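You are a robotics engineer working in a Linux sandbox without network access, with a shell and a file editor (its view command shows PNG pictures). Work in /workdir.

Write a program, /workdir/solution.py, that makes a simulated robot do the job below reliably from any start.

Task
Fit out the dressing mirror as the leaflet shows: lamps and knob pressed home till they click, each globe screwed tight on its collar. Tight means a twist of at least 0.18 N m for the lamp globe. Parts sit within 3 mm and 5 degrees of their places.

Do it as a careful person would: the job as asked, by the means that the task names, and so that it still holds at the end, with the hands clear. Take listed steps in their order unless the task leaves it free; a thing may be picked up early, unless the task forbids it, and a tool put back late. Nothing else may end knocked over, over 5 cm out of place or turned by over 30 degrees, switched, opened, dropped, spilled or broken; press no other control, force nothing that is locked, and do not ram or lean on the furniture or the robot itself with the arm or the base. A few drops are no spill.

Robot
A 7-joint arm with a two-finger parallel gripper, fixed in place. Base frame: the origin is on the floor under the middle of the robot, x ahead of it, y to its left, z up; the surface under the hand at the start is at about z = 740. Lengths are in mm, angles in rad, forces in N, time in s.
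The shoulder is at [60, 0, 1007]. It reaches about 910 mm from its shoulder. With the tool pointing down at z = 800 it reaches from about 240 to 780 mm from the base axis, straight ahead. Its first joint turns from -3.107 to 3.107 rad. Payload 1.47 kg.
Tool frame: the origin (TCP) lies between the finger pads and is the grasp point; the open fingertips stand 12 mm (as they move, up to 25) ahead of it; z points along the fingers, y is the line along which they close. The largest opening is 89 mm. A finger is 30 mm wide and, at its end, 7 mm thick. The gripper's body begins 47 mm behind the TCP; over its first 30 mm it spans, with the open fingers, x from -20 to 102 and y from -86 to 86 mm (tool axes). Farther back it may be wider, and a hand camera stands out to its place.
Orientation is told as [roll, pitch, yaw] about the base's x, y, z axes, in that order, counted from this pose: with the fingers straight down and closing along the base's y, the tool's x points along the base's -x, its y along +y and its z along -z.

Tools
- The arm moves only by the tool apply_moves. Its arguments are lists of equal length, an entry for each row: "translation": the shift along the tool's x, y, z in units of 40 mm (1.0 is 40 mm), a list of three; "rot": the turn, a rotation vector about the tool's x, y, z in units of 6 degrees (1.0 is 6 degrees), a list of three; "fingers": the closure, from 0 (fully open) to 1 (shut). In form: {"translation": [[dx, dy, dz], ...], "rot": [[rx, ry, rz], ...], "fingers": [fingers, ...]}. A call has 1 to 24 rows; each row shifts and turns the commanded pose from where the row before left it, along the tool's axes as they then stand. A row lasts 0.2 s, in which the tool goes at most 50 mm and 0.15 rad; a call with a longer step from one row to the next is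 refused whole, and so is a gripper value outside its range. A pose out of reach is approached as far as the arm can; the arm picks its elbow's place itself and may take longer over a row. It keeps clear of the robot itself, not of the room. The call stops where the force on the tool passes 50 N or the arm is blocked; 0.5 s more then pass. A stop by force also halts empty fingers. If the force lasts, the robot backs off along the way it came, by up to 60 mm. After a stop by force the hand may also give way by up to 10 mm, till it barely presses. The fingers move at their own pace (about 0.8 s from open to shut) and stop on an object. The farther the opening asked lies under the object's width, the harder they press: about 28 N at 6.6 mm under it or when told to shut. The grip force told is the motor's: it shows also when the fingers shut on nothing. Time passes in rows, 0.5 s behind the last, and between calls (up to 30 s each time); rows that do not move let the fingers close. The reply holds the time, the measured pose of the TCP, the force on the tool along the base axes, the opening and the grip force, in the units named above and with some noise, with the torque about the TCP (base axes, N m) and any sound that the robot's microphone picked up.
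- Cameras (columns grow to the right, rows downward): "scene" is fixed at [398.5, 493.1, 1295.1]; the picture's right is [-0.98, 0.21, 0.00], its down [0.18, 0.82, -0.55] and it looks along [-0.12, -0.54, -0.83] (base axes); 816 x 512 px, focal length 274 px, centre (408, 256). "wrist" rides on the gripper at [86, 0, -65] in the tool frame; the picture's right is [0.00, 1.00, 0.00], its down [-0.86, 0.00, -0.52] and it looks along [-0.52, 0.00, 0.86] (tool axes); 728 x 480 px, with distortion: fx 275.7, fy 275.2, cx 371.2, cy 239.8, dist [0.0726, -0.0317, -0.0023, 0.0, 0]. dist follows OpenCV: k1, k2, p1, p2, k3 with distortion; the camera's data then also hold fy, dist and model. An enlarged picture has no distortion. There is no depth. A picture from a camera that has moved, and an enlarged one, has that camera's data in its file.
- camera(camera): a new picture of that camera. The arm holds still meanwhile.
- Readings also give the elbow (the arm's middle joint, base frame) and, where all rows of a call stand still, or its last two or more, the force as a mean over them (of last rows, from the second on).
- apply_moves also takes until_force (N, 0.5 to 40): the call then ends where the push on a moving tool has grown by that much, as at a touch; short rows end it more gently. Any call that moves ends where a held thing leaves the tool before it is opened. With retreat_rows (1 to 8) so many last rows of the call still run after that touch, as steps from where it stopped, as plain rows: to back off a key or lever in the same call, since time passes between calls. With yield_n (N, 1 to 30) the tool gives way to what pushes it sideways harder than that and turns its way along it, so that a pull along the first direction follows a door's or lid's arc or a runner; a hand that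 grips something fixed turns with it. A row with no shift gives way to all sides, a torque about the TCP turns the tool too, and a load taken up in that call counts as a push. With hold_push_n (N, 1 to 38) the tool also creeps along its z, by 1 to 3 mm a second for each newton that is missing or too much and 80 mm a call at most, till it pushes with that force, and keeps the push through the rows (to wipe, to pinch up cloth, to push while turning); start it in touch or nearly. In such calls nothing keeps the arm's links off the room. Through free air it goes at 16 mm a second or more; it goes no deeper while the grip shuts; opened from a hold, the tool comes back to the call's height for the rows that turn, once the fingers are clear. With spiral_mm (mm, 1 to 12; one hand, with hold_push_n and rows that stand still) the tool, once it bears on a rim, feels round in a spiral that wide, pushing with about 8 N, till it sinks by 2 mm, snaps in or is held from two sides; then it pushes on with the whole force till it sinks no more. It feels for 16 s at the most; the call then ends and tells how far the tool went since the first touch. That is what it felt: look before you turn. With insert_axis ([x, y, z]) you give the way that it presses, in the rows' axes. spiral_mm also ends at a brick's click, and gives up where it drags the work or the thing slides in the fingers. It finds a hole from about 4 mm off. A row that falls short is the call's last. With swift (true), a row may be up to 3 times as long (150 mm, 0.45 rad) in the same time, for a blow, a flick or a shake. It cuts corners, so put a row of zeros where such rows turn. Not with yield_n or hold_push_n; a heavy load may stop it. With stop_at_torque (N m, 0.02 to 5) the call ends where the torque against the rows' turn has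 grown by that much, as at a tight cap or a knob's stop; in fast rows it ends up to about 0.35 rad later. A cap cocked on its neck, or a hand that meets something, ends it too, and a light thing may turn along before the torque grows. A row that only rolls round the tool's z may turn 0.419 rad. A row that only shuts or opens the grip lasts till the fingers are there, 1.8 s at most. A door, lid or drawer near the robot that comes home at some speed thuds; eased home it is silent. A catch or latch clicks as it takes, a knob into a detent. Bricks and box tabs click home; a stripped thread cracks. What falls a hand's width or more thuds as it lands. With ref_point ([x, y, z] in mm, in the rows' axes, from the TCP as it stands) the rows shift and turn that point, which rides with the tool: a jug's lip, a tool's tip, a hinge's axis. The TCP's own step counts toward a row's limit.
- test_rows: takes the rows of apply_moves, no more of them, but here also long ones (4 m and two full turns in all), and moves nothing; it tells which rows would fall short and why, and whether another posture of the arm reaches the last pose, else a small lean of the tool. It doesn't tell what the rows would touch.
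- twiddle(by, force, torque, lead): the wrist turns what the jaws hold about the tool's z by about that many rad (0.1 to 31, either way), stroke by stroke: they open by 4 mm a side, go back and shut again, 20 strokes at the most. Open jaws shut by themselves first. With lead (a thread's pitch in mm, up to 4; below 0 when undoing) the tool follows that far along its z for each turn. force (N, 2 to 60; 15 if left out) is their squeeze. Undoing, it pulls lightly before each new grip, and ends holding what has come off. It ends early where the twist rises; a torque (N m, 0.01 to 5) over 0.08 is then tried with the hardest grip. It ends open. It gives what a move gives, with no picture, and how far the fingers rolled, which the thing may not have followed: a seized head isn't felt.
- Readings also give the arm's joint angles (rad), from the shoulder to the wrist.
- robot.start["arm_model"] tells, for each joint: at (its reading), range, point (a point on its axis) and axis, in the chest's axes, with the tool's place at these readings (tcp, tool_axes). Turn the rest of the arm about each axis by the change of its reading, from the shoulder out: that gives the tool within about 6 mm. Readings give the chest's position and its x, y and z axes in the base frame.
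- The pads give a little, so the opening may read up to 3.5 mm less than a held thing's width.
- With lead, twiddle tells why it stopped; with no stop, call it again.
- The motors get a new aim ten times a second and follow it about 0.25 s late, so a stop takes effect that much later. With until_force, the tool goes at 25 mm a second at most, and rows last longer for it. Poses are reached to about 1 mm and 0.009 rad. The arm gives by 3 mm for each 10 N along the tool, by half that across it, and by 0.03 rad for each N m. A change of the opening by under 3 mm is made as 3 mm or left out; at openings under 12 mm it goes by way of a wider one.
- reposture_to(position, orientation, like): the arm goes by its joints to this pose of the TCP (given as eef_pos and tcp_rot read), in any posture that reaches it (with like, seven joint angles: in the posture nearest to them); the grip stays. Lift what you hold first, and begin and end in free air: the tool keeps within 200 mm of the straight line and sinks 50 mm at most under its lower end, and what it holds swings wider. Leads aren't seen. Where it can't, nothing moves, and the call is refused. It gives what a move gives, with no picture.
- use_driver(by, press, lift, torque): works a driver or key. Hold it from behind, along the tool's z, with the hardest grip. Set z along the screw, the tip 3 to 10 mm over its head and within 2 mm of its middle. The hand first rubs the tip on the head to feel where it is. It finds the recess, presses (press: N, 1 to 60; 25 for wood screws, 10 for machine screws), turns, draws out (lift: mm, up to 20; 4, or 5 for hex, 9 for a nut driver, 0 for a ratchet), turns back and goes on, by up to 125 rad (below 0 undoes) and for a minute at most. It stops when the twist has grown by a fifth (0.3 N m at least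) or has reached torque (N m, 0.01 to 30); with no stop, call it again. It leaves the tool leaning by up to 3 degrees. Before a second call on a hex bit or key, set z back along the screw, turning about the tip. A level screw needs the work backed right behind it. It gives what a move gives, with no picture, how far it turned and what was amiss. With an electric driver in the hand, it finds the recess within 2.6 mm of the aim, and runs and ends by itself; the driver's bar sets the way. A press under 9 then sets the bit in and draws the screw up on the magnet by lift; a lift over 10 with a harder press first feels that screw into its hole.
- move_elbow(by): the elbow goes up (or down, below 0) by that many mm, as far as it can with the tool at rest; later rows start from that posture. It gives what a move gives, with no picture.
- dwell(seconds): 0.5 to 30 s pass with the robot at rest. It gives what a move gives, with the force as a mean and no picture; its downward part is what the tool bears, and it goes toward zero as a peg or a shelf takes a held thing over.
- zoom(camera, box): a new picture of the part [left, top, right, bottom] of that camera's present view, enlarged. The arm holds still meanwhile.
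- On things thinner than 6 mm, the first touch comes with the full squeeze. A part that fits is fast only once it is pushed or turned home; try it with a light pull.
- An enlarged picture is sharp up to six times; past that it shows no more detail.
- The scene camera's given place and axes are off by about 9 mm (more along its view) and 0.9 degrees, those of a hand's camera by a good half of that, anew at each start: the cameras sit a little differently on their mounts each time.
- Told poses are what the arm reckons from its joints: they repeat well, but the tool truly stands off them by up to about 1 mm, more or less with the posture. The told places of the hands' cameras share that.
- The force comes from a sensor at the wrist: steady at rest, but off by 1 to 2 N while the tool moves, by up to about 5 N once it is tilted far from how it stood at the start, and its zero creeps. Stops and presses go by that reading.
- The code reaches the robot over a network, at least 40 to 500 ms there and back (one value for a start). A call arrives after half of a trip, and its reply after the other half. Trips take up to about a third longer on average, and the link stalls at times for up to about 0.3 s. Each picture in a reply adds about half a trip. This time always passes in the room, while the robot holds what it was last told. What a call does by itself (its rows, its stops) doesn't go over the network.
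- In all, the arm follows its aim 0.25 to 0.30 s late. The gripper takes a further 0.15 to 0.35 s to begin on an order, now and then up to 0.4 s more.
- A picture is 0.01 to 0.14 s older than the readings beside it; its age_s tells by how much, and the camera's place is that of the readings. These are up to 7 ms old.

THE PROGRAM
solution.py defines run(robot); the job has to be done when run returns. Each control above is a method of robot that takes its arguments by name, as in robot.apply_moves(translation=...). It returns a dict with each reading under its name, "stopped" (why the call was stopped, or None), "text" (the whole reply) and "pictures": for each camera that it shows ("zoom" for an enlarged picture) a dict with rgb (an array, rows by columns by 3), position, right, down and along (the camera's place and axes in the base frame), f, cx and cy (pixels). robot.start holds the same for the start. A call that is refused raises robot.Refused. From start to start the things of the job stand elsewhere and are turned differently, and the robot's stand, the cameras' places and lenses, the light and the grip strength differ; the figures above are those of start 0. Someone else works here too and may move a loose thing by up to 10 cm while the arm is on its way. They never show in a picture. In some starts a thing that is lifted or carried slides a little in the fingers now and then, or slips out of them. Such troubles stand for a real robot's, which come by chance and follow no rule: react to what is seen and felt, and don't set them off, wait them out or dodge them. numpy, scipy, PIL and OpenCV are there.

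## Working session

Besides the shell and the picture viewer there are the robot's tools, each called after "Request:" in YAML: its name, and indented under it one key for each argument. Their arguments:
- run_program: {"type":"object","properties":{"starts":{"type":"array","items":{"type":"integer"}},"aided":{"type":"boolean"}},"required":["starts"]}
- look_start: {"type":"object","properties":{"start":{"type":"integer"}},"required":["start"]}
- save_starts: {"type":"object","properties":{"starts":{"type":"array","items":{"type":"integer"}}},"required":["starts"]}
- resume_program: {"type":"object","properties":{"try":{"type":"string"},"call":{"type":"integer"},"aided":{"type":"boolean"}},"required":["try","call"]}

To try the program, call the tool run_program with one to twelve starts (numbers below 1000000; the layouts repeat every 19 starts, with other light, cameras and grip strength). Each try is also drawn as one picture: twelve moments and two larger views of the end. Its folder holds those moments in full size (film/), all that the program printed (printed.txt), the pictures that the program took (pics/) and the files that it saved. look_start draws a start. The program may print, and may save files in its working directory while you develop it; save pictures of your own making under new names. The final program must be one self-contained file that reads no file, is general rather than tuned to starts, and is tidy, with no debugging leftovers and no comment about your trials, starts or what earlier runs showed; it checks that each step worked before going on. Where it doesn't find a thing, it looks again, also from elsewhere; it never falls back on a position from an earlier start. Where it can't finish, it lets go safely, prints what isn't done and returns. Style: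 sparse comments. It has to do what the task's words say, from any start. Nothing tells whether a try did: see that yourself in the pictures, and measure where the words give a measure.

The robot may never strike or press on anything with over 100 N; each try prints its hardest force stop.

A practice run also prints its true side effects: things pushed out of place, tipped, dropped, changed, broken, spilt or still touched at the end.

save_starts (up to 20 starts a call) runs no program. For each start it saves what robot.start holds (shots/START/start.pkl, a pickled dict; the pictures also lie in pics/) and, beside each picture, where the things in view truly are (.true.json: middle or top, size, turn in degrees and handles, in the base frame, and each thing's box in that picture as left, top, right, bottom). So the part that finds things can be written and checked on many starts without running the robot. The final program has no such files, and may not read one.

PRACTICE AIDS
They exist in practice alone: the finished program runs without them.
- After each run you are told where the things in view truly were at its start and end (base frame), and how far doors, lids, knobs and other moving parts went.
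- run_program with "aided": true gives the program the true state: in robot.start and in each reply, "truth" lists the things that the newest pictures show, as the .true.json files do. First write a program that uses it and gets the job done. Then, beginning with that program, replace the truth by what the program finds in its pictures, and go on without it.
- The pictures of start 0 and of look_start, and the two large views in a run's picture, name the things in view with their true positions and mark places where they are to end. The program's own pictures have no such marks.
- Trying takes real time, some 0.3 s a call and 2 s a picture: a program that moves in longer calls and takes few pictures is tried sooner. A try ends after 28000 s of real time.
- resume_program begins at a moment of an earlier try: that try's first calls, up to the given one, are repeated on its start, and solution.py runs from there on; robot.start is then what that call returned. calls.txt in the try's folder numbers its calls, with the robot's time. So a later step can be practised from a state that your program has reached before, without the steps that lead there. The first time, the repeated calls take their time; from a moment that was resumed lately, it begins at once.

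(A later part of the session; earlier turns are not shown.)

```bash
cd /workdir; ls; ls dev my runs; wc -l dev/*.py; cat dev/kin.py dev/ik.py
```

```text
dev
my
pics
runs
sheet.py
shots
solution.py
start0
t1.py
t2.py
t3.py
t4.py
dev:
arm0.py
base0.py
ik.py
kin.py
vis0.py
vis1.py

my:
mount0.npy
o.png
sheet_scene_0.png
sheet_scene_1.png
sheet_scene_2.png
sheet_scene_3.png
sheet_wrist_0.png
sheet_wrist_1.png
sheet_wrist_2.png
sheet_wrist_3.png

runs:
002_start1
003_start0
004_start0
005_start0
006_start0
007_start0
008_start0
009_start0
010_start0
011_start0
012_start0
013_start0
014_start0
015_start0
016_start0
   67 dev/arm0.py
   56 dev/base0.py
   47 dev/ik.py
   40 dev/kin.py
   60 dev/vis0.py
   47 dev/vis1.py
  317 total
import math
import numpy as np
import cv2
from scipy.spatial.transform import Rotation as Rot

R0 = np.diag([-1.0, 1.0, -1.0])
UP = np.array([0.0, 0.0, 1.0])
def unit(v):
    v = np.asarray(v, float); return v / np.linalg.norm(v)
def turn(v):
    return cv2.Rodrigues(np.asarray(v, float))[0]
def rotvec(R):
    return Rot.from_matrix(R).as_rotvec()
def flat(a):
    return np.array([math.cos(a), math.sin(a), 0.0])
def hand(side, pitch=0.0):
    """camera on the side `side` (azimuth); pitch>0 raises the camera side"""
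    return turn([0, 0, side + math.pi]) @ R0 @ turn([0, pitch, 0])
class Kin:
    def __init__(s, start):
        m = start['arm_model']; A = np.array(start['chest axes']).T; c = np.array(start['chest position'])
        s.at = np.array(m['at']); s.lim = np.array(m['range'])
        s.pt = np.array(m['point']) @ A.T + c; s.ax = np.array([unit(A @ a) for a in m['axis']])
        s.tcp = A @ m['tcp'] + c; s.R = Rot.from_matrix(A @ np.array(m['tool_axes']).T).as_matrix()
    def fk(s, q):
        R = np.eye(3); t = np.zeros(3); P = np.empty((7, 3)); W = np.empty((7, 3))
        for i in range(7):
            P[i] = R @ s.pt[i] + t; W[i] = R @ s.ax[i]
            R = R @ turn(s.ax[i] * (q[i] - s.at[i])); t = P[i] - R @ s.pt[i]
        return R @ s.tcp + t, R @ s.R, P, W
    def ik(s, p, R, q):
        q = np.array(q, float)
        for _ in range(60):
            p1, R1, P, W = s.fk(q)
            e = np.r_[(p - p1) / 300, cv2.Rodrigues(R @ R1.T)[0].ravel(), -q[2]]
            if np.abs(e).max() < 1e-3: return q
            J = np.vstack([np.cross(W, p1 - P).T / 300, W.T, np.eye(7)[2]])
            d = np.linalg.solve(J.T @ J + 1e-4 * np.eye(7), J.T @ e)
            q += d * min(1, 0.4 / np.abs(d).max())
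        return None
LIM = np.array([[-3.05, 3.05], [-2.02, 2.05], [-3.05, 3.05], [-0.05, 3.155], [-3.05, 3.05], [-1.655, 3.1], [-3.05, 3.05]])
SH = np.array([60, 0, 1007.])
def postures(p, R):
    q7 = np.tile(np.arange(-2.9, 2.91, 0.04), 2); sg = np.repeat([1, -1], len(q7) // 2)
    c7, s7 = np.cos(q7)[:, None], np.sin(q7)[:, None]; z = R[:, 2]
    x6 = -c7 * R[:, 0] + s7 * R[:, 1]; a6 = -s7 * R[:, 0] - c7 * R[:, 1]
    w = p + 76 * x6 - 247 * z - SH; L = np.linalg.norm(w, axis=1); w = w / L[:, None]
    k = (L**2 - 297.67**2 - 351.16**2) / (2 * 297.67 * 351.16); q4 = 0.3998 + np.arccos(np.clip(k, -1, 1))
    g = np.arctan2(52.5 + 351.16 * np.sin(q4 - 0.2225), 293 + 351.16 * np.cos(q4 - 0.2225))
    wa = (w * a6).sum(1); ap = a6 - wa[:, None] * w; m = np.linalg.norm(ap, axis=1) + 1e-9; ap /= m[:, None]
    c = -wa / np.tan(q4 - g) / m; ok = (np.abs(k) < 1) & (np.abs(c) < 1)
    e = c[:, None] * ap + (sg * np.sqrt(np.maximum(1 - c * c, 0)))[:, None] * np.cross(w, ap)
    y3 = np.cross(w, e); cg, sn = np.cos(g)[:, None], np.sin(g)[:, None]
    z3 = cg * w - sn * e; x3 = sn * w + cg * e; c4, s4 = np.cos(q4)[:, None], np.sin(q4)[:, None]
    x4 = c4 * x3 - s4 * z3; f = s4 * x3 + c4 * z3
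    q5 = np.arctan2(-(a6 * x4).sum(1), (a6 * y3).sum(1)); q6 = np.arctan2(np.cross(a6, f) @ z, f @ z)
    Q = np.vstack([np.stack([np.arctan2(s * z3[:, 1], s * z3[:, 0]), s * np.arccos(np.clip(z3[:, 2], -1, 1)), np.arctan2(s * y3[:, 2], -s * x3[:, 2]), q4, q5, q6, q7], 1)[ok] for s in (1, -1)])
    swivel = np.tile(np.arccos(np.clip(-e[:, 2] / np.hypot(w[:, 0], w[:, 1]), -1, 1))[ok], 2)
    room = np.minimum(Q - LIM[:, 0], LIM[:, 1] - Q).min(1)
    cost = swivel**2 * 2 + 0.3 * Q[:, 2]**2 + 0.15 * Q[:, 4]**2 + 30 * np.maximum(0.5 - np.abs(Q[:, 5]), 0)**2 + 20 * np.maximum(0.4 - room, 0)**2 + 10 * np.maximum(1.0 - Q[:, 3], 0)**2
    ok = (room > 0.12) & (swivel < 0.9) & (np.abs(Q[:, 2]) < 1.9) & (Q[:, 3] > 0.6)
    i = np.argsort(cost[ok]); return Q[ok][i], cost[ok][i]
def tip(w): return 12 + math.sqrt(55**2 - (w / 2 - 9)**2) - 42.04
def clo(w): return float(np.clip(1 - w / 88.9, 0, 1))
def fly(a, p, R):
    Q, c = postures(np.array(p, float), R); q = Q[(c + 0.05 * ((Q - a.q)**2).sum(1)).argmin()]
    a.jump(p, R, q); a.cp, a.cR = np.array(p, float), R
def line(a, p, R=None, f=None, step=30, tag='line', **kw):
    if np.linalg.norm(a.cp - a.p) < 2: a.p, a.R = a.cp, a.cR
    R = a.cR if R is None else R
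    d = a.go(p, R, f, step, tag=tag, **kw)
    a.cp, a.cR = (np.array(p, float), R) if not d['stopped'] else (a.p, a.R)
    return d
def route(a, qa, qb, depth=0):
    P = np.array([a.k.fk(qa + (qb - qa) * t)[0] for t in np.linspace(0, 1, 13)])
    L = P[0] + np.linspace(0, 1, 13)[:, None] * (P[-1] - P[0])
    if depth > 2 or (P[:, 2].min() > L[:, 2].min() - 15 and np.linalg.norm(P - L, axis=1).max() < 120): return [qb]
    q = (qa + qb) / 2; R = a.k.fk(q)[1]; p = L[6] + 25 * UP
    for _ in range(30):
        p1, R1, X, W = a.k.fk(q); J = np.vstack([np.cross(W, p1 - X).T / 300, W.T * 0.3])
        q = q + J.T @ np.linalg.solve(J @ J.T + 0.01 * np.eye(6), np.r_[(p - p1) / 300, 0.3 * rotvec(R @ R1.T)])
        q = np.clip(q, LIM[:, 0] + .1, LIM[:, 1] - .1)
    return route(a, qa, q, depth + 1) + route(a, q, qb, depth + 1)
def fly(a, p, R):
    Q, c = postures(np.array(p, float), R); q = Q[(c + 0.05 * ((Q - a.q)**2).sum(1)).argmin()]
    for m in route(a, a.q, q)[:-1]: a.jump(*a.k.fk(m)[:2], m)
    a.jump(p, R, q); a.cp, a.cR = np.array(p, float), R
```

```bash
cd /workdir; cat dev/arm0.py dev/vis0.py dev/vis1.py; echo ------; tail -60 solution.py; cat runs/016_start0/printed.txt; cat runs/016_start0/calls.txt | tail -40
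```

```text
import pickle
np.set_printoptions(precision=3, suppress=True, linewidth=170)
def rpy(R): return Rot.from_matrix(R @ R0).as_euler('xyz')
class Arm:
    def __init__(s, robot):
        s.r = robot; s.f = 0.0; s.k = Kin(robot.start); s.take(robot.start); s.log = []
    def take(s, d):
        s.d = d
        for k in d:
            if not k.startswith('stopped') and k not in ('stopped','text','clock','eef_pos','tcp_rot','wrist_force','torque','width','grasp_force','joint angles','elbow','chest position','chest axes',"joints allow a turn about the tool's z of",'pictures','mean force','arm_model','truth'): print('   KEY', k, d[k])
        if 'click' in d['text']: print('   CLICK', d['text'])
        s.p = np.array(d['eef_pos'], float)
        s.R = Rot.from_euler('xyz', d['tcp_rot']).as_matrix() @ R0
        s.q = np.array(d['joint angles'])
        return d
    def show(s, tag, p=None, R=None):
        d = s.d
        extra = [l for l in d['text'].split('\n') if l.split(':')[0] not in ('clock','eef_pos','tcp_rot','wrist_force','torque','width','grasp_force','joint angles','elbow','chest position','chest axes',"joints allow a turn about the tool's z of")]
        print(tag, 'p', s.p, '' if p is None else f'ep {(s.p - p).round(1)}', 'F', d['wrist_force'], 'T', d['torque'], 'w', d['width'], d['grasp_force'], (d['stopped'] or '').replace('the force on the tool changed by as much as was asked','TOUCH').replace("the commanded pose now lies on the row's line, as far along as the tool got",''), [e[:200] for e in extra if e != d['stopped']] or '')
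    def rows(s, p, R, step=45.0, ang=0.14):
        dp = np.asarray(p, float) - s.p
        rv = rotvec(s.R.T @ R)
        n = max(1, math.ceil(np.linalg.norm(dp) / step), math.ceil(np.linalg.norm(rv) / ang))
        T = []; Rc = s.R
        for i in range(n):
            T.append((Rc.T @ dp / n / 40).tolist()); Rc = Rc @ turn(rv / n)
        return T, [(rv / n / math.radians(6)).tolist()] * n
    def go(s, p, R=None, f=None, step=45.0, ang=0.14, tag='go', **kw):
        R = s.R if R is None else R; p = np.array(p, float)
        if f is not None: s.f = f
        T, Q = s.rows(p, R, step, ang)
        for i in range(0, len(T), 24):
            d = s.take(s.r.apply_moves(translation=T[i:i+24], rot=Q[i:i+24], fingers=[s.f] * len(T[i:i+24]), **kw))
        s.show(tag, p, R)
        return d
    def jump(s, p, R, like):
        p = np.array(p, float)
        s.take(s.r.reposture_to(position=p.tolist(), orientation=rpy(R).tolist(), like=list(map(float, like)))); s.show('jump', p, R)
    def grip(s, f, n=1, **kw):
        s.f = f
        s.take(s.r.apply_moves(translation=[[0,0,0]]*n, rot=[[0,0,0]]*n, fingers=[f]*n, **kw)); s.show('grip')
    def shot(s, P=None, k=1, tag=''):
        if k == 1:
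            c = s.r.camera(camera='wrist')['pictures']['wrist']
        else:
            x = s.R.T @ (np.array(P, float) - s.p) - [86, 0, -65]
            z = x @ [-0.5157, 0, 0.8567]; u = 371.2 + 275.7 * x[1] / z; v = 239.8 + 275.2 * (x @ [-0.8567, 0, -0.5157]) / z
            w, h = 728 / k, 480 / k
            l = int(np.clip(u - w/2, 0, 728 - w)); t = int(np.clip(v - h/2, 0, 480 - h))
            c = s.r.zoom(camera='wrist', box=[l, t, int(l + w), int(t + h)])['pictures']['zoom']
        c = dict(c, tp=s.p, tR=s.R, tag=tag, width=s.d['width'], q=s.q); s.log.append(c)
        return c
    def scene(s, P, k):
        s.sc = getattr(s, 'sc', None) or s.r.start['pictures'].get('scene') or s.r.camera(camera='scene')['pictures']['scene']; c = s.sc; x = np.array(P, float) - c['position']
        u = c['cx'] + c['f'] * (x @ c['right']) / (x @ c['along']); v = c['cy'] + c['f'] * (x @ c['down']) / (x @ c['along'])
        w, h = 816 / k, 512 / k
        l = int(np.clip(u - w/2, 0, 816 - w)); t = int(np.clip(v - h/2, 0, 512 - h))
        c = s.r.zoom(camera='scene', box=[l, t, int(l + w), int(t + h)])['pictures']['zoom']
        c = dict(c, tp=s.p, tR=s.R, tag='scene', width=s.d['width'], q=s.q); s.log.append(c)
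        return c
    def dump(s, n='views.pkl'):
        pickle.dump(s.log, open(n, 'wb'))
def save(n, ims, cols=2, size=(728, 480)):
    if not ims: return
    ims = [cv2.resize(i['rgb'] if isinstance(i, dict) else i, size, interpolation=cv2.INTER_AREA) for i in ims]
    while len(ims) % cols: ims.append(ims[0]*0)
    cv2.imwrite(n, np.vstack([np.hstack(ims[i:i+cols]) for i in range(0, len(ims), cols)])[:, :, ::-1])
from scipy.optimize import least_squares
class View:
    mount = np.zeros(6)
    def __init__(s, pic, fixed=False):
        s.pic = pic; s.fixed = fixed
        s.rgb = pic['rgb']; s.h, s.w = s.rgb.shape[:2]
        s.A0 = Rot.from_matrix(np.array([pic['right'], pic['down'], pic['along']], float).T).as_matrix()
        s.C0 = np.array(pic['position'], float)
        s.f = np.array([pic['f'], pic.get('fy', pic['f'])]); s.c = np.array([pic['cx'], pic['cy']])
        s.dist = pic.get('dist'); s.cache = {}
    def pose(s, m=None):
        m = np.zeros(6) if s.fixed else View.mount if m is None else m
        return s.C0 + s.A0 @ m[:3], s.A0 @ turn(m[3:] / 200)
    def px(s, P, m=None):
        C, A = s.pose(m); X = (P - C) @ A
        u = X[..., :2] / np.maximum(X[..., 2:], 1.0)
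        if s.dist is not None:
            k1, k2, p1, p2, _ = s.dist; x, y = u[..., 0], u[..., 1]; r2 = np.minimum(x*x + y*y, 2.7)
            g = 1 + k1*r2 + k2*r2*r2
            u = np.stack([x*g + 2*p1*x*y + p2*(r2 + 2*x*x), y*g + p1*(r2 + 2*y*y) + 2*p2*x*y], -1)
        return u * s.f + s.c - 0.5
    def ray(s, u):
        u = (np.asarray(u, float) + 0.5 - s.c) / s.f
        if s.dist is not None:
            u = cv2.undistortPoints(u.reshape(-1, 1, 2), np.eye(3), np.array(s.dist, float)).reshape(u.shape)
        return np.concatenate([u, np.ones_like(u[..., :1])], -1) @ s.pose()[1].T
    def on(s, u, z):
        d = s.ray(u); C = s.pose()[0]
        return C + d * ((z - C[2]) / d[..., 2:])
    def img(s, sig):
        if sig not in s.cache: s.cache[sig] = cv2.GaussianBlur(np.log(s.rgb.astype(np.float32) + 25), (0, 0), sig)
        return s.cache[sig]
def sample(im, u):
    sh = u.shape[:-1]; u = u.reshape(-1, 2).astype(np.float32); n = len(u); pad = -n % 1024
    u = np.vstack([u, np.zeros((pad, 2), np.float32)]).reshape(-1, 1024, 2)
    return cv2.remap(im, u, None, cv2.INTER_LINEAR, borderMode=cv2.BORDER_REPLICATE).reshape(n + pad, -1)[:n].reshape(*sh, -1)
def basis(a):
    a = unit(a); x = unit(np.cross([0.31, 0.9, 0.3], a)); return np.stack([x, np.cross(a, x), a], 1)
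def circ(r, h, n=48):
    t = np.arange(n) * 2 * np.pi / n
    return np.stack([r*np.cos(t), r*np.sin(t), np.full(n, h)], 1), np.stack([-np.sin(t), np.cos(t), 0*t], 1)
def edges(v, P, T, reach, sig=0.8, sign=0):
    u = v.px(P); t = v.px(P + 0.1*T) - u; t /= np.linalg.norm(t, axis=1, keepdims=True) + 1e-9
    n = np.stack([t[:, 1], -t[:, 0]], 1)
    k = np.arange(-math.ceil(reach*2) - 2, math.ceil(reach*2) + 3) * 0.5
    S = sum(sample(v.img(sig), u[:, None] + k[None, :, None] * n[:, None] + j * t[:, None]) for j in (-1, 0, 1)) / 3
    D = S[:, 2:] - S[:, :-2]
    G = np.linalg.norm(D, axis=2) if sign == 0 else np.maximum(sign * D.mean(2), 0); k = k[1:-1]
    peak = (G[:, 1:-1] >= G[:, :-2]) & (G[:, 1:-1] > G[:, 2:])
    W = G[:, 1:-1] * peak * np.exp(-0.5 * (k[1:-1] / reach)**2)
    j = W.argmax(1) + 1; i = np.arange(len(u))
    a, b, c = G[i, j-1], G[i, j], G[i, j+1]
    d = k[j] + 0.25 * (a - c) / np.minimum(a - 2*b + c, -1e-6)
    ok = (W.max(1) > 0.01) & (u > 3).all(1) & (u < [v.w - 4, v.h - 4]).all(1)
    return u + d[:, None] * n, n, b * ok
def draw(v, P, im=None, col=(0, 255, 0), k=1):
    im = cv2.resize(v.rgb, None, fx=k, fy=k, interpolation=cv2.INTER_CUBIC) if im is None else im
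    for x, y in (v.px(P) + 0.5) * k - 0.5:
        if 0 <= x < im.shape[1] - 1 and 0 <= y < im.shape[0] - 1: im[int(round(y)), int(round(x))] = col
    return im
import json
def load(path):
    c = json.load(open(path + '.json')); c['rgb'] = cv2.imread(path + '.png')[:, :, ::-1].copy()
    return View(c, 'scene' in path)
class Shape:
    """A turned part: closed profile of (radius, height) corners, with an optional clear ball."""
    def __init__(s, profile, ball=None, skip=()):
        s.pr = np.array(profile, float); s.ball = ball; s.skip = skip
        s.lo = s.pr[:, 1].min() - 1
        s.solid = np.zeros((700, 300), np.uint8)
        pts = np.round((s.pr - [0, s.lo]) * 10).astype(np.int32)
        cv2.fillPoly(s.solid, [pts], 1); s.solid = cv2.erode(s.solid, np.ones((3, 3), np.uint8))
    def contour(s, p, axis, C, n=40):
        B = basis(axis); c = (C - p) @ B; P = []; T = []; I = []
        for i, (r, h) in enumerate(s.pr):
            if r > 0 and i not in s.skip:
                X, t = circ(r, h, n); P.append(X); T.append(t); I += [i] * n
            r2, h2 = s.pr[(i + 1) % len(s.pr)]
            if r == r2 > 0 and h2 - h > 2.5 and math.hypot(*c[:2]) > r * 1.2:
                k = max(2, int((h2 - h) * n / (6.28 * r)))
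                for sg in (-1, 1):
                    a = math.atan2(c[1], c[0]) + sg * math.acos(r / math.hypot(*c[:2]))
                    P.append(np.array([[r * math.cos(a), r * math.sin(a), z] for z in np.linspace(h + .7, h2 - .7, k)])); T.append(np.tile(UP, (k, 1))); I += [100 + i] * k
        if s.ball:
            r, h = s.ball; d = c - [0, 0, h]; L = np.linalg.norm(d); E = basis(d)
            X, t = circ(r * math.sqrt(1 - (r / L)**2), r * r / L, 2 * n); P.append(X @ E.T + [0, 0, h]); T.append(t @ E.T); I += [99] * 2 * n
        P = np.vstack(P); T = np.vstack(T)
        d = c - P; d /= np.linalg.norm(d, axis=1, keepdims=True)
        Q = P[:, None] + d[:, None] * np.r_[0.5, 1, 1.5, np.arange(2, 44, 1.5)][None, :, None]
        ir = np.clip(np.hypot(Q[..., 0], Q[..., 1]) * 10 + .5, 0, 299).astype(int); iz = np.clip((Q[..., 2] - s.lo) * 10 + .5, 0, 699).astype(int)
        ok = ~s.solid[iz, ir].any(1)
        return p + P[ok] @ B.T, T[ok] @ B.T, np.array(I)[ok]
def fit(shape, views, p, axis, tilt=False, zw=0.0, reach=(3, 2, 1.2, 0.7, 0.5, 0.4)):
    p = np.array(p, float); axis = unit(axis); z0 = p[2]
    for rr in reach:
        E = []
        for v in views:
            C = v.pose()[0]; P, T, _ = shape.contour(p, axis, C); k = v.f[0] / ((p - C) @ v.pose()[1][:, 2])
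            q, n, w = edges(v, P, T, max(rr * k, 1)); E.append((v, P - p, q, n, np.minimum(w / 0.08, 1) / k))
        f = lambda x: np.concatenate([((v.px(p + x[:3] + X @ turn(x[3:] / 20 * tilt).T) - q) * n).sum(1) * w for v, X, q, n, w in E] + [x * 0.01, [(p[2] + x[2] - z0) * zw]])
        r = least_squares(f, np.zeros(6), loss='cauchy', f_scale=rr / 3)
        p = p + r.x[:3]; axis = turn(r.x[3:] / 20 * tilt) @ axis
    return p, axis
def over(shape, v, p, axis, n=120):
    im = draw(v, shape.contour(p, axis, v.pose()[0], n)[0], k=2)
    u = (v.px(shape.contour(p, axis, v.pose()[0])[0]) * 2); c = (u.max(0) + u.min(0)) / 2; s = int((u.max(0) - u.min(0)).max() * 0.6)
    return cv2.getRectSubPix(im, (2 * s, 2 * s), (int(c[0]), int(c[1])))
------
    e = c[:, None] * ap + (sg * np.sqrt(np.maximum(1 - c * c, 0)))[:, None] * np.cross(w, ap)
    y3 = np.cross(w, e); cg, sn = np.cos(g)[:, None], np.sin(g)[:, None]
    z3 = cg * w - sn * e; x3 = sn * w + cg * e; c4, s4 = np.cos(q4)[:, None], np.sin(q4)[:, None]
    x4 = c4 * x3 - s4 * z3; f = s4 * x3 + c4 * z3
    q5 = np.arctan2(-(a6 * x4).sum(1), (a6 * y3).sum(1)); q6 = np.arctan2(np.cross(a6, f) @ z, f @ z)
    Q = np.vstack([np.stack([np.arctan2(s * z3[:, 1], s * z3[:, 0]), s * np.arccos(np.clip(z3[:, 2], -1, 1)), np.arctan2(s * y3[:, 2], -s * x3[:, 2]), q4, q5, q6, q7], 1)[ok] for s in (1, -1)])
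    swivel = np.tile(np.arccos(np.clip(-e[:, 2] / np.hypot(w[:, 0], w[:, 1]), -1, 1))[ok], 2)
    room = np.minimum(Q - LIM[:, 0], LIM[:, 1] - Q).min(1)
    cost = swivel**2 * 2 + 0.3 * Q[:, 2]**2 + 0.15 * Q[:, 4]**2 + 30 * np.maximum(0.5 - np.abs(Q[:, 5]), 0)**2 + 20 * np.maximum(0.4 - room, 0)**2 + 10 * np.maximum(1.0 - Q[:, 3], 0)**2
    ok = (room > 0.12) & (swivel < 0.9) & (np.abs(Q[:, 2]) < 1.9) & (Q[:, 3] > 0.6)
    i = np.argsort(cost[ok]); return Q[ok][i], cost[ok][i]
def tip(w): return 12 + math.sqrt(55**2 - (w / 2 - 9)**2) - 42.04
def clo(w): return float(np.clip(1 - w / 88.9, 0, 1))
def fly(a, p, R):
    Q, c = postures(np.array(p, float), R); q = Q[(c + 0.05 * ((Q - a.q)**2).sum(1)).argmin()]
    a.jump(p, R, q); a.cp, a.cR = np.array(p, float), R
def line(a, p, R=None, f=None, step=30, tag='line', **kw):
    if np.linalg.norm(a.cp - a.p) < 2: a.p, a.R = a.cp, a.cR
    R = a.cR if R is None else R
    d = a.go(p, R, f, step, tag=tag, **kw)
    a.cp, a.cR = (np.array(p, float), R) if not d['stopped'] else (a.p, a.R)
    return d
def route(a, qa, qb, depth=0):
    P = np.array([a.k.fk(qa + (qb - qa) * t)[0] for t in np.linspace(0, 1, 13)])
    L = P[0] + np.linspace(0, 1, 13)[:, None] * (P[-1] - P[0])
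    if depth > 2 or (P[:, 2].min() > L[:, 2].min() - 15 and np.linalg.norm(P - L, axis=1).max() < 120): return [qb]
    q = (qa + qb) / 2; R = a.k.fk(q)[1]; p = L[6] + 25 * UP
    for _ in range(30):
        p1, R1, X, W = a.k.fk(q); J = np.vstack([np.cross(W, p1 - X).T / 300, W.T * 0.3])
        q = q + J.T @ np.linalg.solve(J @ J.T + 0.01 * np.eye(6), np.r_[(p - p1) / 300, 0.3 * rotvec(R @ R1.T)])
        q = np.clip(q, LIM[:, 0] + .1, LIM[:, 1] - .1)
    return route(a, qa, q, depth + 1) + route(a, q, qb, depth + 1)
def fly(a, p, R):
    Q, c = postures(np.array(p, float), R); q = Q[(c + 0.05 * ((Q - a.q)**2).sum(1)).argmin()]
    for m in route(a, a.q, q)[:-1]: a.jump(*a.k.fk(m)[:2], m)
    a.jump(p, R, q); a.cp, a.cR = np.array(p, float), R
S = np.array([[494.4,51.0,786],[574,50.5,786],[653.6,50,786],[495.5,279.5,786],[575.6,279.2,786],[655.5,278.5,786]])
def run(robot):
    a = Arm(robot); s = S[4]; a.cp, a.cR = a.p, a.R; a.f = clo(44)
    try: job(a, robot, s)
    finally: save('o.png', a.log, 3, (546, 360)); a.dump()
def job(a, robot, s):
    for i in range(3):
        q = a.q
        a.take(robot.twiddle(by=25, force=15, torque=0.24, lead=2)); a.show('twiddle %.1f' % a.d['clock']); print(q, a.q)
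        if 'twist' in a.d['text']: break
    a.cp, a.cR = a.p, a.R
    a.grip(1)
    for i in range(4):
        a.take(robot.apply_moves(translation=[[0,0,0]]*6, rot=[[0,0,0.1]]*4 + [[0,0,0]]*2, fingers=[1]*6)); a.show('turn %.3f' % a.d['tcp_rot'][2])
        if abs(a.d['torque'][2]) > 0.26: break
    a.cp, a.cR = a.p, a.R
    a.grip(clo(58)); line(a, a.p + 60*UP); a.shot(s + 10*UP, 3); a.scene(s + 10*UP, 6)
    c = np.array([508, -119.6, 748.]); R = hand(0.0); h = tip(26) + 5
    fly(a, c + 130*UP, R); a.grip(clo(38)); line(a, c + 60*UP); a.shot(c + 10*UP, 4); line(a, c + h*UP); a.grip(1); line(a, c + 130*UP); a.shot(a.p - 20*UP, 4)
    k = np.array([482.5, 164.5, 768.])
    fly(a, k + (h + 80)*UP, R); line(a, k + (h + 18)*UP); a.shot(k + 15*UP, 4)
    line(a, k + (h - 4)*UP, step=2, until_force=3, tag='down'); a.shot(k + 15*UP, 4)
    for f in (6, 12, 18, 24): a.grip(1, 6, hold_push_n=f)
    a.shot(k + 15*UP, 4)
   KEY 6.00 times; it has an f, cx and cy of its own 
   KEY fingers rolled 15.324
   KEY strokes 7
twiddle 206.6 p [575.6 280.1 818.6]  F [-0.1, 0.5, -0.2] T [-0.07, -0.01, -0.01] w 69.8 0.1 the twist at the wrist rose to the torque asked for ['mean force: [-0.18, 0.6, -0.07]', 'fingers rolled: 15.324', 'strokes: 7', 'stopped: the twist at the wrist rose to the torque asked for']
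[ 0.93   0.618 -0.518  1.705  0.374  0.915  2.405] [ 0.698  0.581 -0.241  1.695  0.169  0.904  1.902]
grip p [575.4 280.  818.6]  F [-2.8, -0.9, 2.0] T [-0.04, -0.11, 0.11] w 47.1 27.4  ['mean force: [-0.14, 0.46, 0.4]']
turn 1.592 p [575.3 280.1 818.2]  F [1.3, 1.3, -0.1] T [-0.2, 0.6, 0.16] w 46.8 26.8  ['mean force: [0.17, 0.48, 0.38]']
turn 1.546 p [575.2 280.  818.1]  F [-0.7, -0.1, 0.0] T [0.1, -0.56, 0.14] w 46.8 27.3  ['mean force: [0.09, 0.45, 0.09]']
turn 1.510 p [575.1 279.7 818.1]  F [-3.0, -0.6, 0.2] T [0.0, -0.42, 0.17] w 46.5 26.4  ['mean force: [-3.33, -0.69, 0.42]']
turn 1.468 p [574.8 279.2 818. ]  F [-5.6, -2.0, -0.1] T [-0.06, -0.23, 0.24] w 45.9 25.0  ['mean force: [-3.62, -1.3, 0.02]']
grip p [574.9 279.2 818.1]  F [0.0, 0.4, 0.0] T [-0.06, 0.01, -0.01] w 57.7 0.0  ['mean force: [-0.41, 0.33, -0.37]']
line p [575.4 279.5 878.7] ep [0.5 0.3 0.6] F [-0.1, 0.6, -0.2] T [-0.09, -0.01, 0.0] w 57.7 0.1  
jump p [ 508.3 -119.7  878. ] ep [ 0.3 -0.1  0. ] F [0.0, 0.6, -0.1] T [-0.09, 0.0, 0.0] w 57.7 0.1  
grip p [ 508.2 -119.5  878. ]  F [0.3, 0.5, -0.1] T [-0.08, 0.04, 0.0] w 38.1 0.1  ['mean force: [0.11, 0.54, -0.04]']
line p [ 507.7 -119.4  808.3] ep [-0.3  0.2  0.3] F [0.2, 0.4, -0.1] T [-0.06, 0.03, 0.0] w 38.1 0.0  
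line p [ 508.2 -119.7  777.9] ep [ 0.2 -0.1  0.1] F [0.1, 0.2, 0.1] T [-0.03, 0.0, -0.01] w 37.5 0.0  
grip p [ 507.8 -119.8  778.2]  F [0.1, 0.4, 0.3] T [-0.04, 0.01, 0.0] w 25.7 27.5  ['mean force: [-0.11, 0.3, 0.21]']
line p [ 507.7 -119.5  878.2] ep [-0.3  0.1  0.2] F [0.0, 0.1, -0.2] T [-0.01, -0.02, 0.0] w 25.7 28.0  
jump p [483.  163.1 878.1] ep [ 0.5 -1.4  0.3] F [-0.1, 0.5, -0.5] T [-0.09, -0.02, 0.0] w 25.7 28.0  
line p [482.8 164.5 815.6] ep [ 0.3  0.  -0.2] F [0.2, 0.3, -0.3] T [-0.04, 0.02, 0.0] w 25.7 27.6  
down p [483.  164.6 810. ] ep [ 0.5  0.1 16.2] F [-0.6, 0.2, 1.2] T [-0.05, 0.0, -0.01] w 25.7 27.9 stopped in row 5: TOUCH;  
grip p [483.3 164.6 809.8]  F [-2.4, -0.5, 6.2] T [-0.1, 0.05, 0.0] w 25.7 28.1  ['mean force: [-2.29, -0.55, 5.7]']
grip p [485.5 164.5 808.3]  F [-0.4, -1.8, 10.7] T [-0.11, 0.02, 0.01] w 25.7 28.1  ['mean force: [-1.29, -1.54, 9.68]']
grip p [486.5 164.5 800.9]  F [-0.8, -1.8, 15.2] T [-0.07, 0.02, 0.01] w 25.7 28.3  ['mean force: [1.09, -1.35, 12.21]']
grip p [487.9 164.4 798.6]  F [-2.7, -3.6, 22.6] T [-0.09, 0.03, 0.03] w 25.7 28.3  ['mean force: [-2.8, -3.16, 21.45]']
79 120.8 s apply_moves
80 121.2 s zoom
81 121.6 s camera
82 122.1 s zoom
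83 124.1 s apply_moves
84 126.1 s apply_moves
85 128.0 s apply_moves
86 129.8 s apply_moves
87 131.7 s apply_moves
88 133.6 s apply_moves
89 133.9 s zoom
90 206.6 s twiddle
91 208.8 s apply_moves
92 210.9 s apply_moves
93 213.0 s apply_moves
94 215.1 s apply_moves
95 217.1 s apply_moves
96 219.1 s apply_moves
97 220.6 s apply_moves
98 220.9 s zoom
99 221.4 s camera
100 221.9 s zoom
101 225.7 s reposture_to
102 227.4 s apply_moves
103 228.9 s apply_moves
104 229.2 s zoom
105 230.7 s apply_moves
106 232.2 s apply_moves
107 233.8 s apply_moves
108 234.1 s zoom
109 236.9 s reposture_to
110 239.2 s apply_moves
111 239.5 s zoom
112 241.5 s apply_moves
113 241.9 s zoom
114 244.1 s apply_moves
115 246.1 s apply_moves
116 248.2 s apply_moves
117 250.3 s apply_moves
118 250.6 s zoom
```

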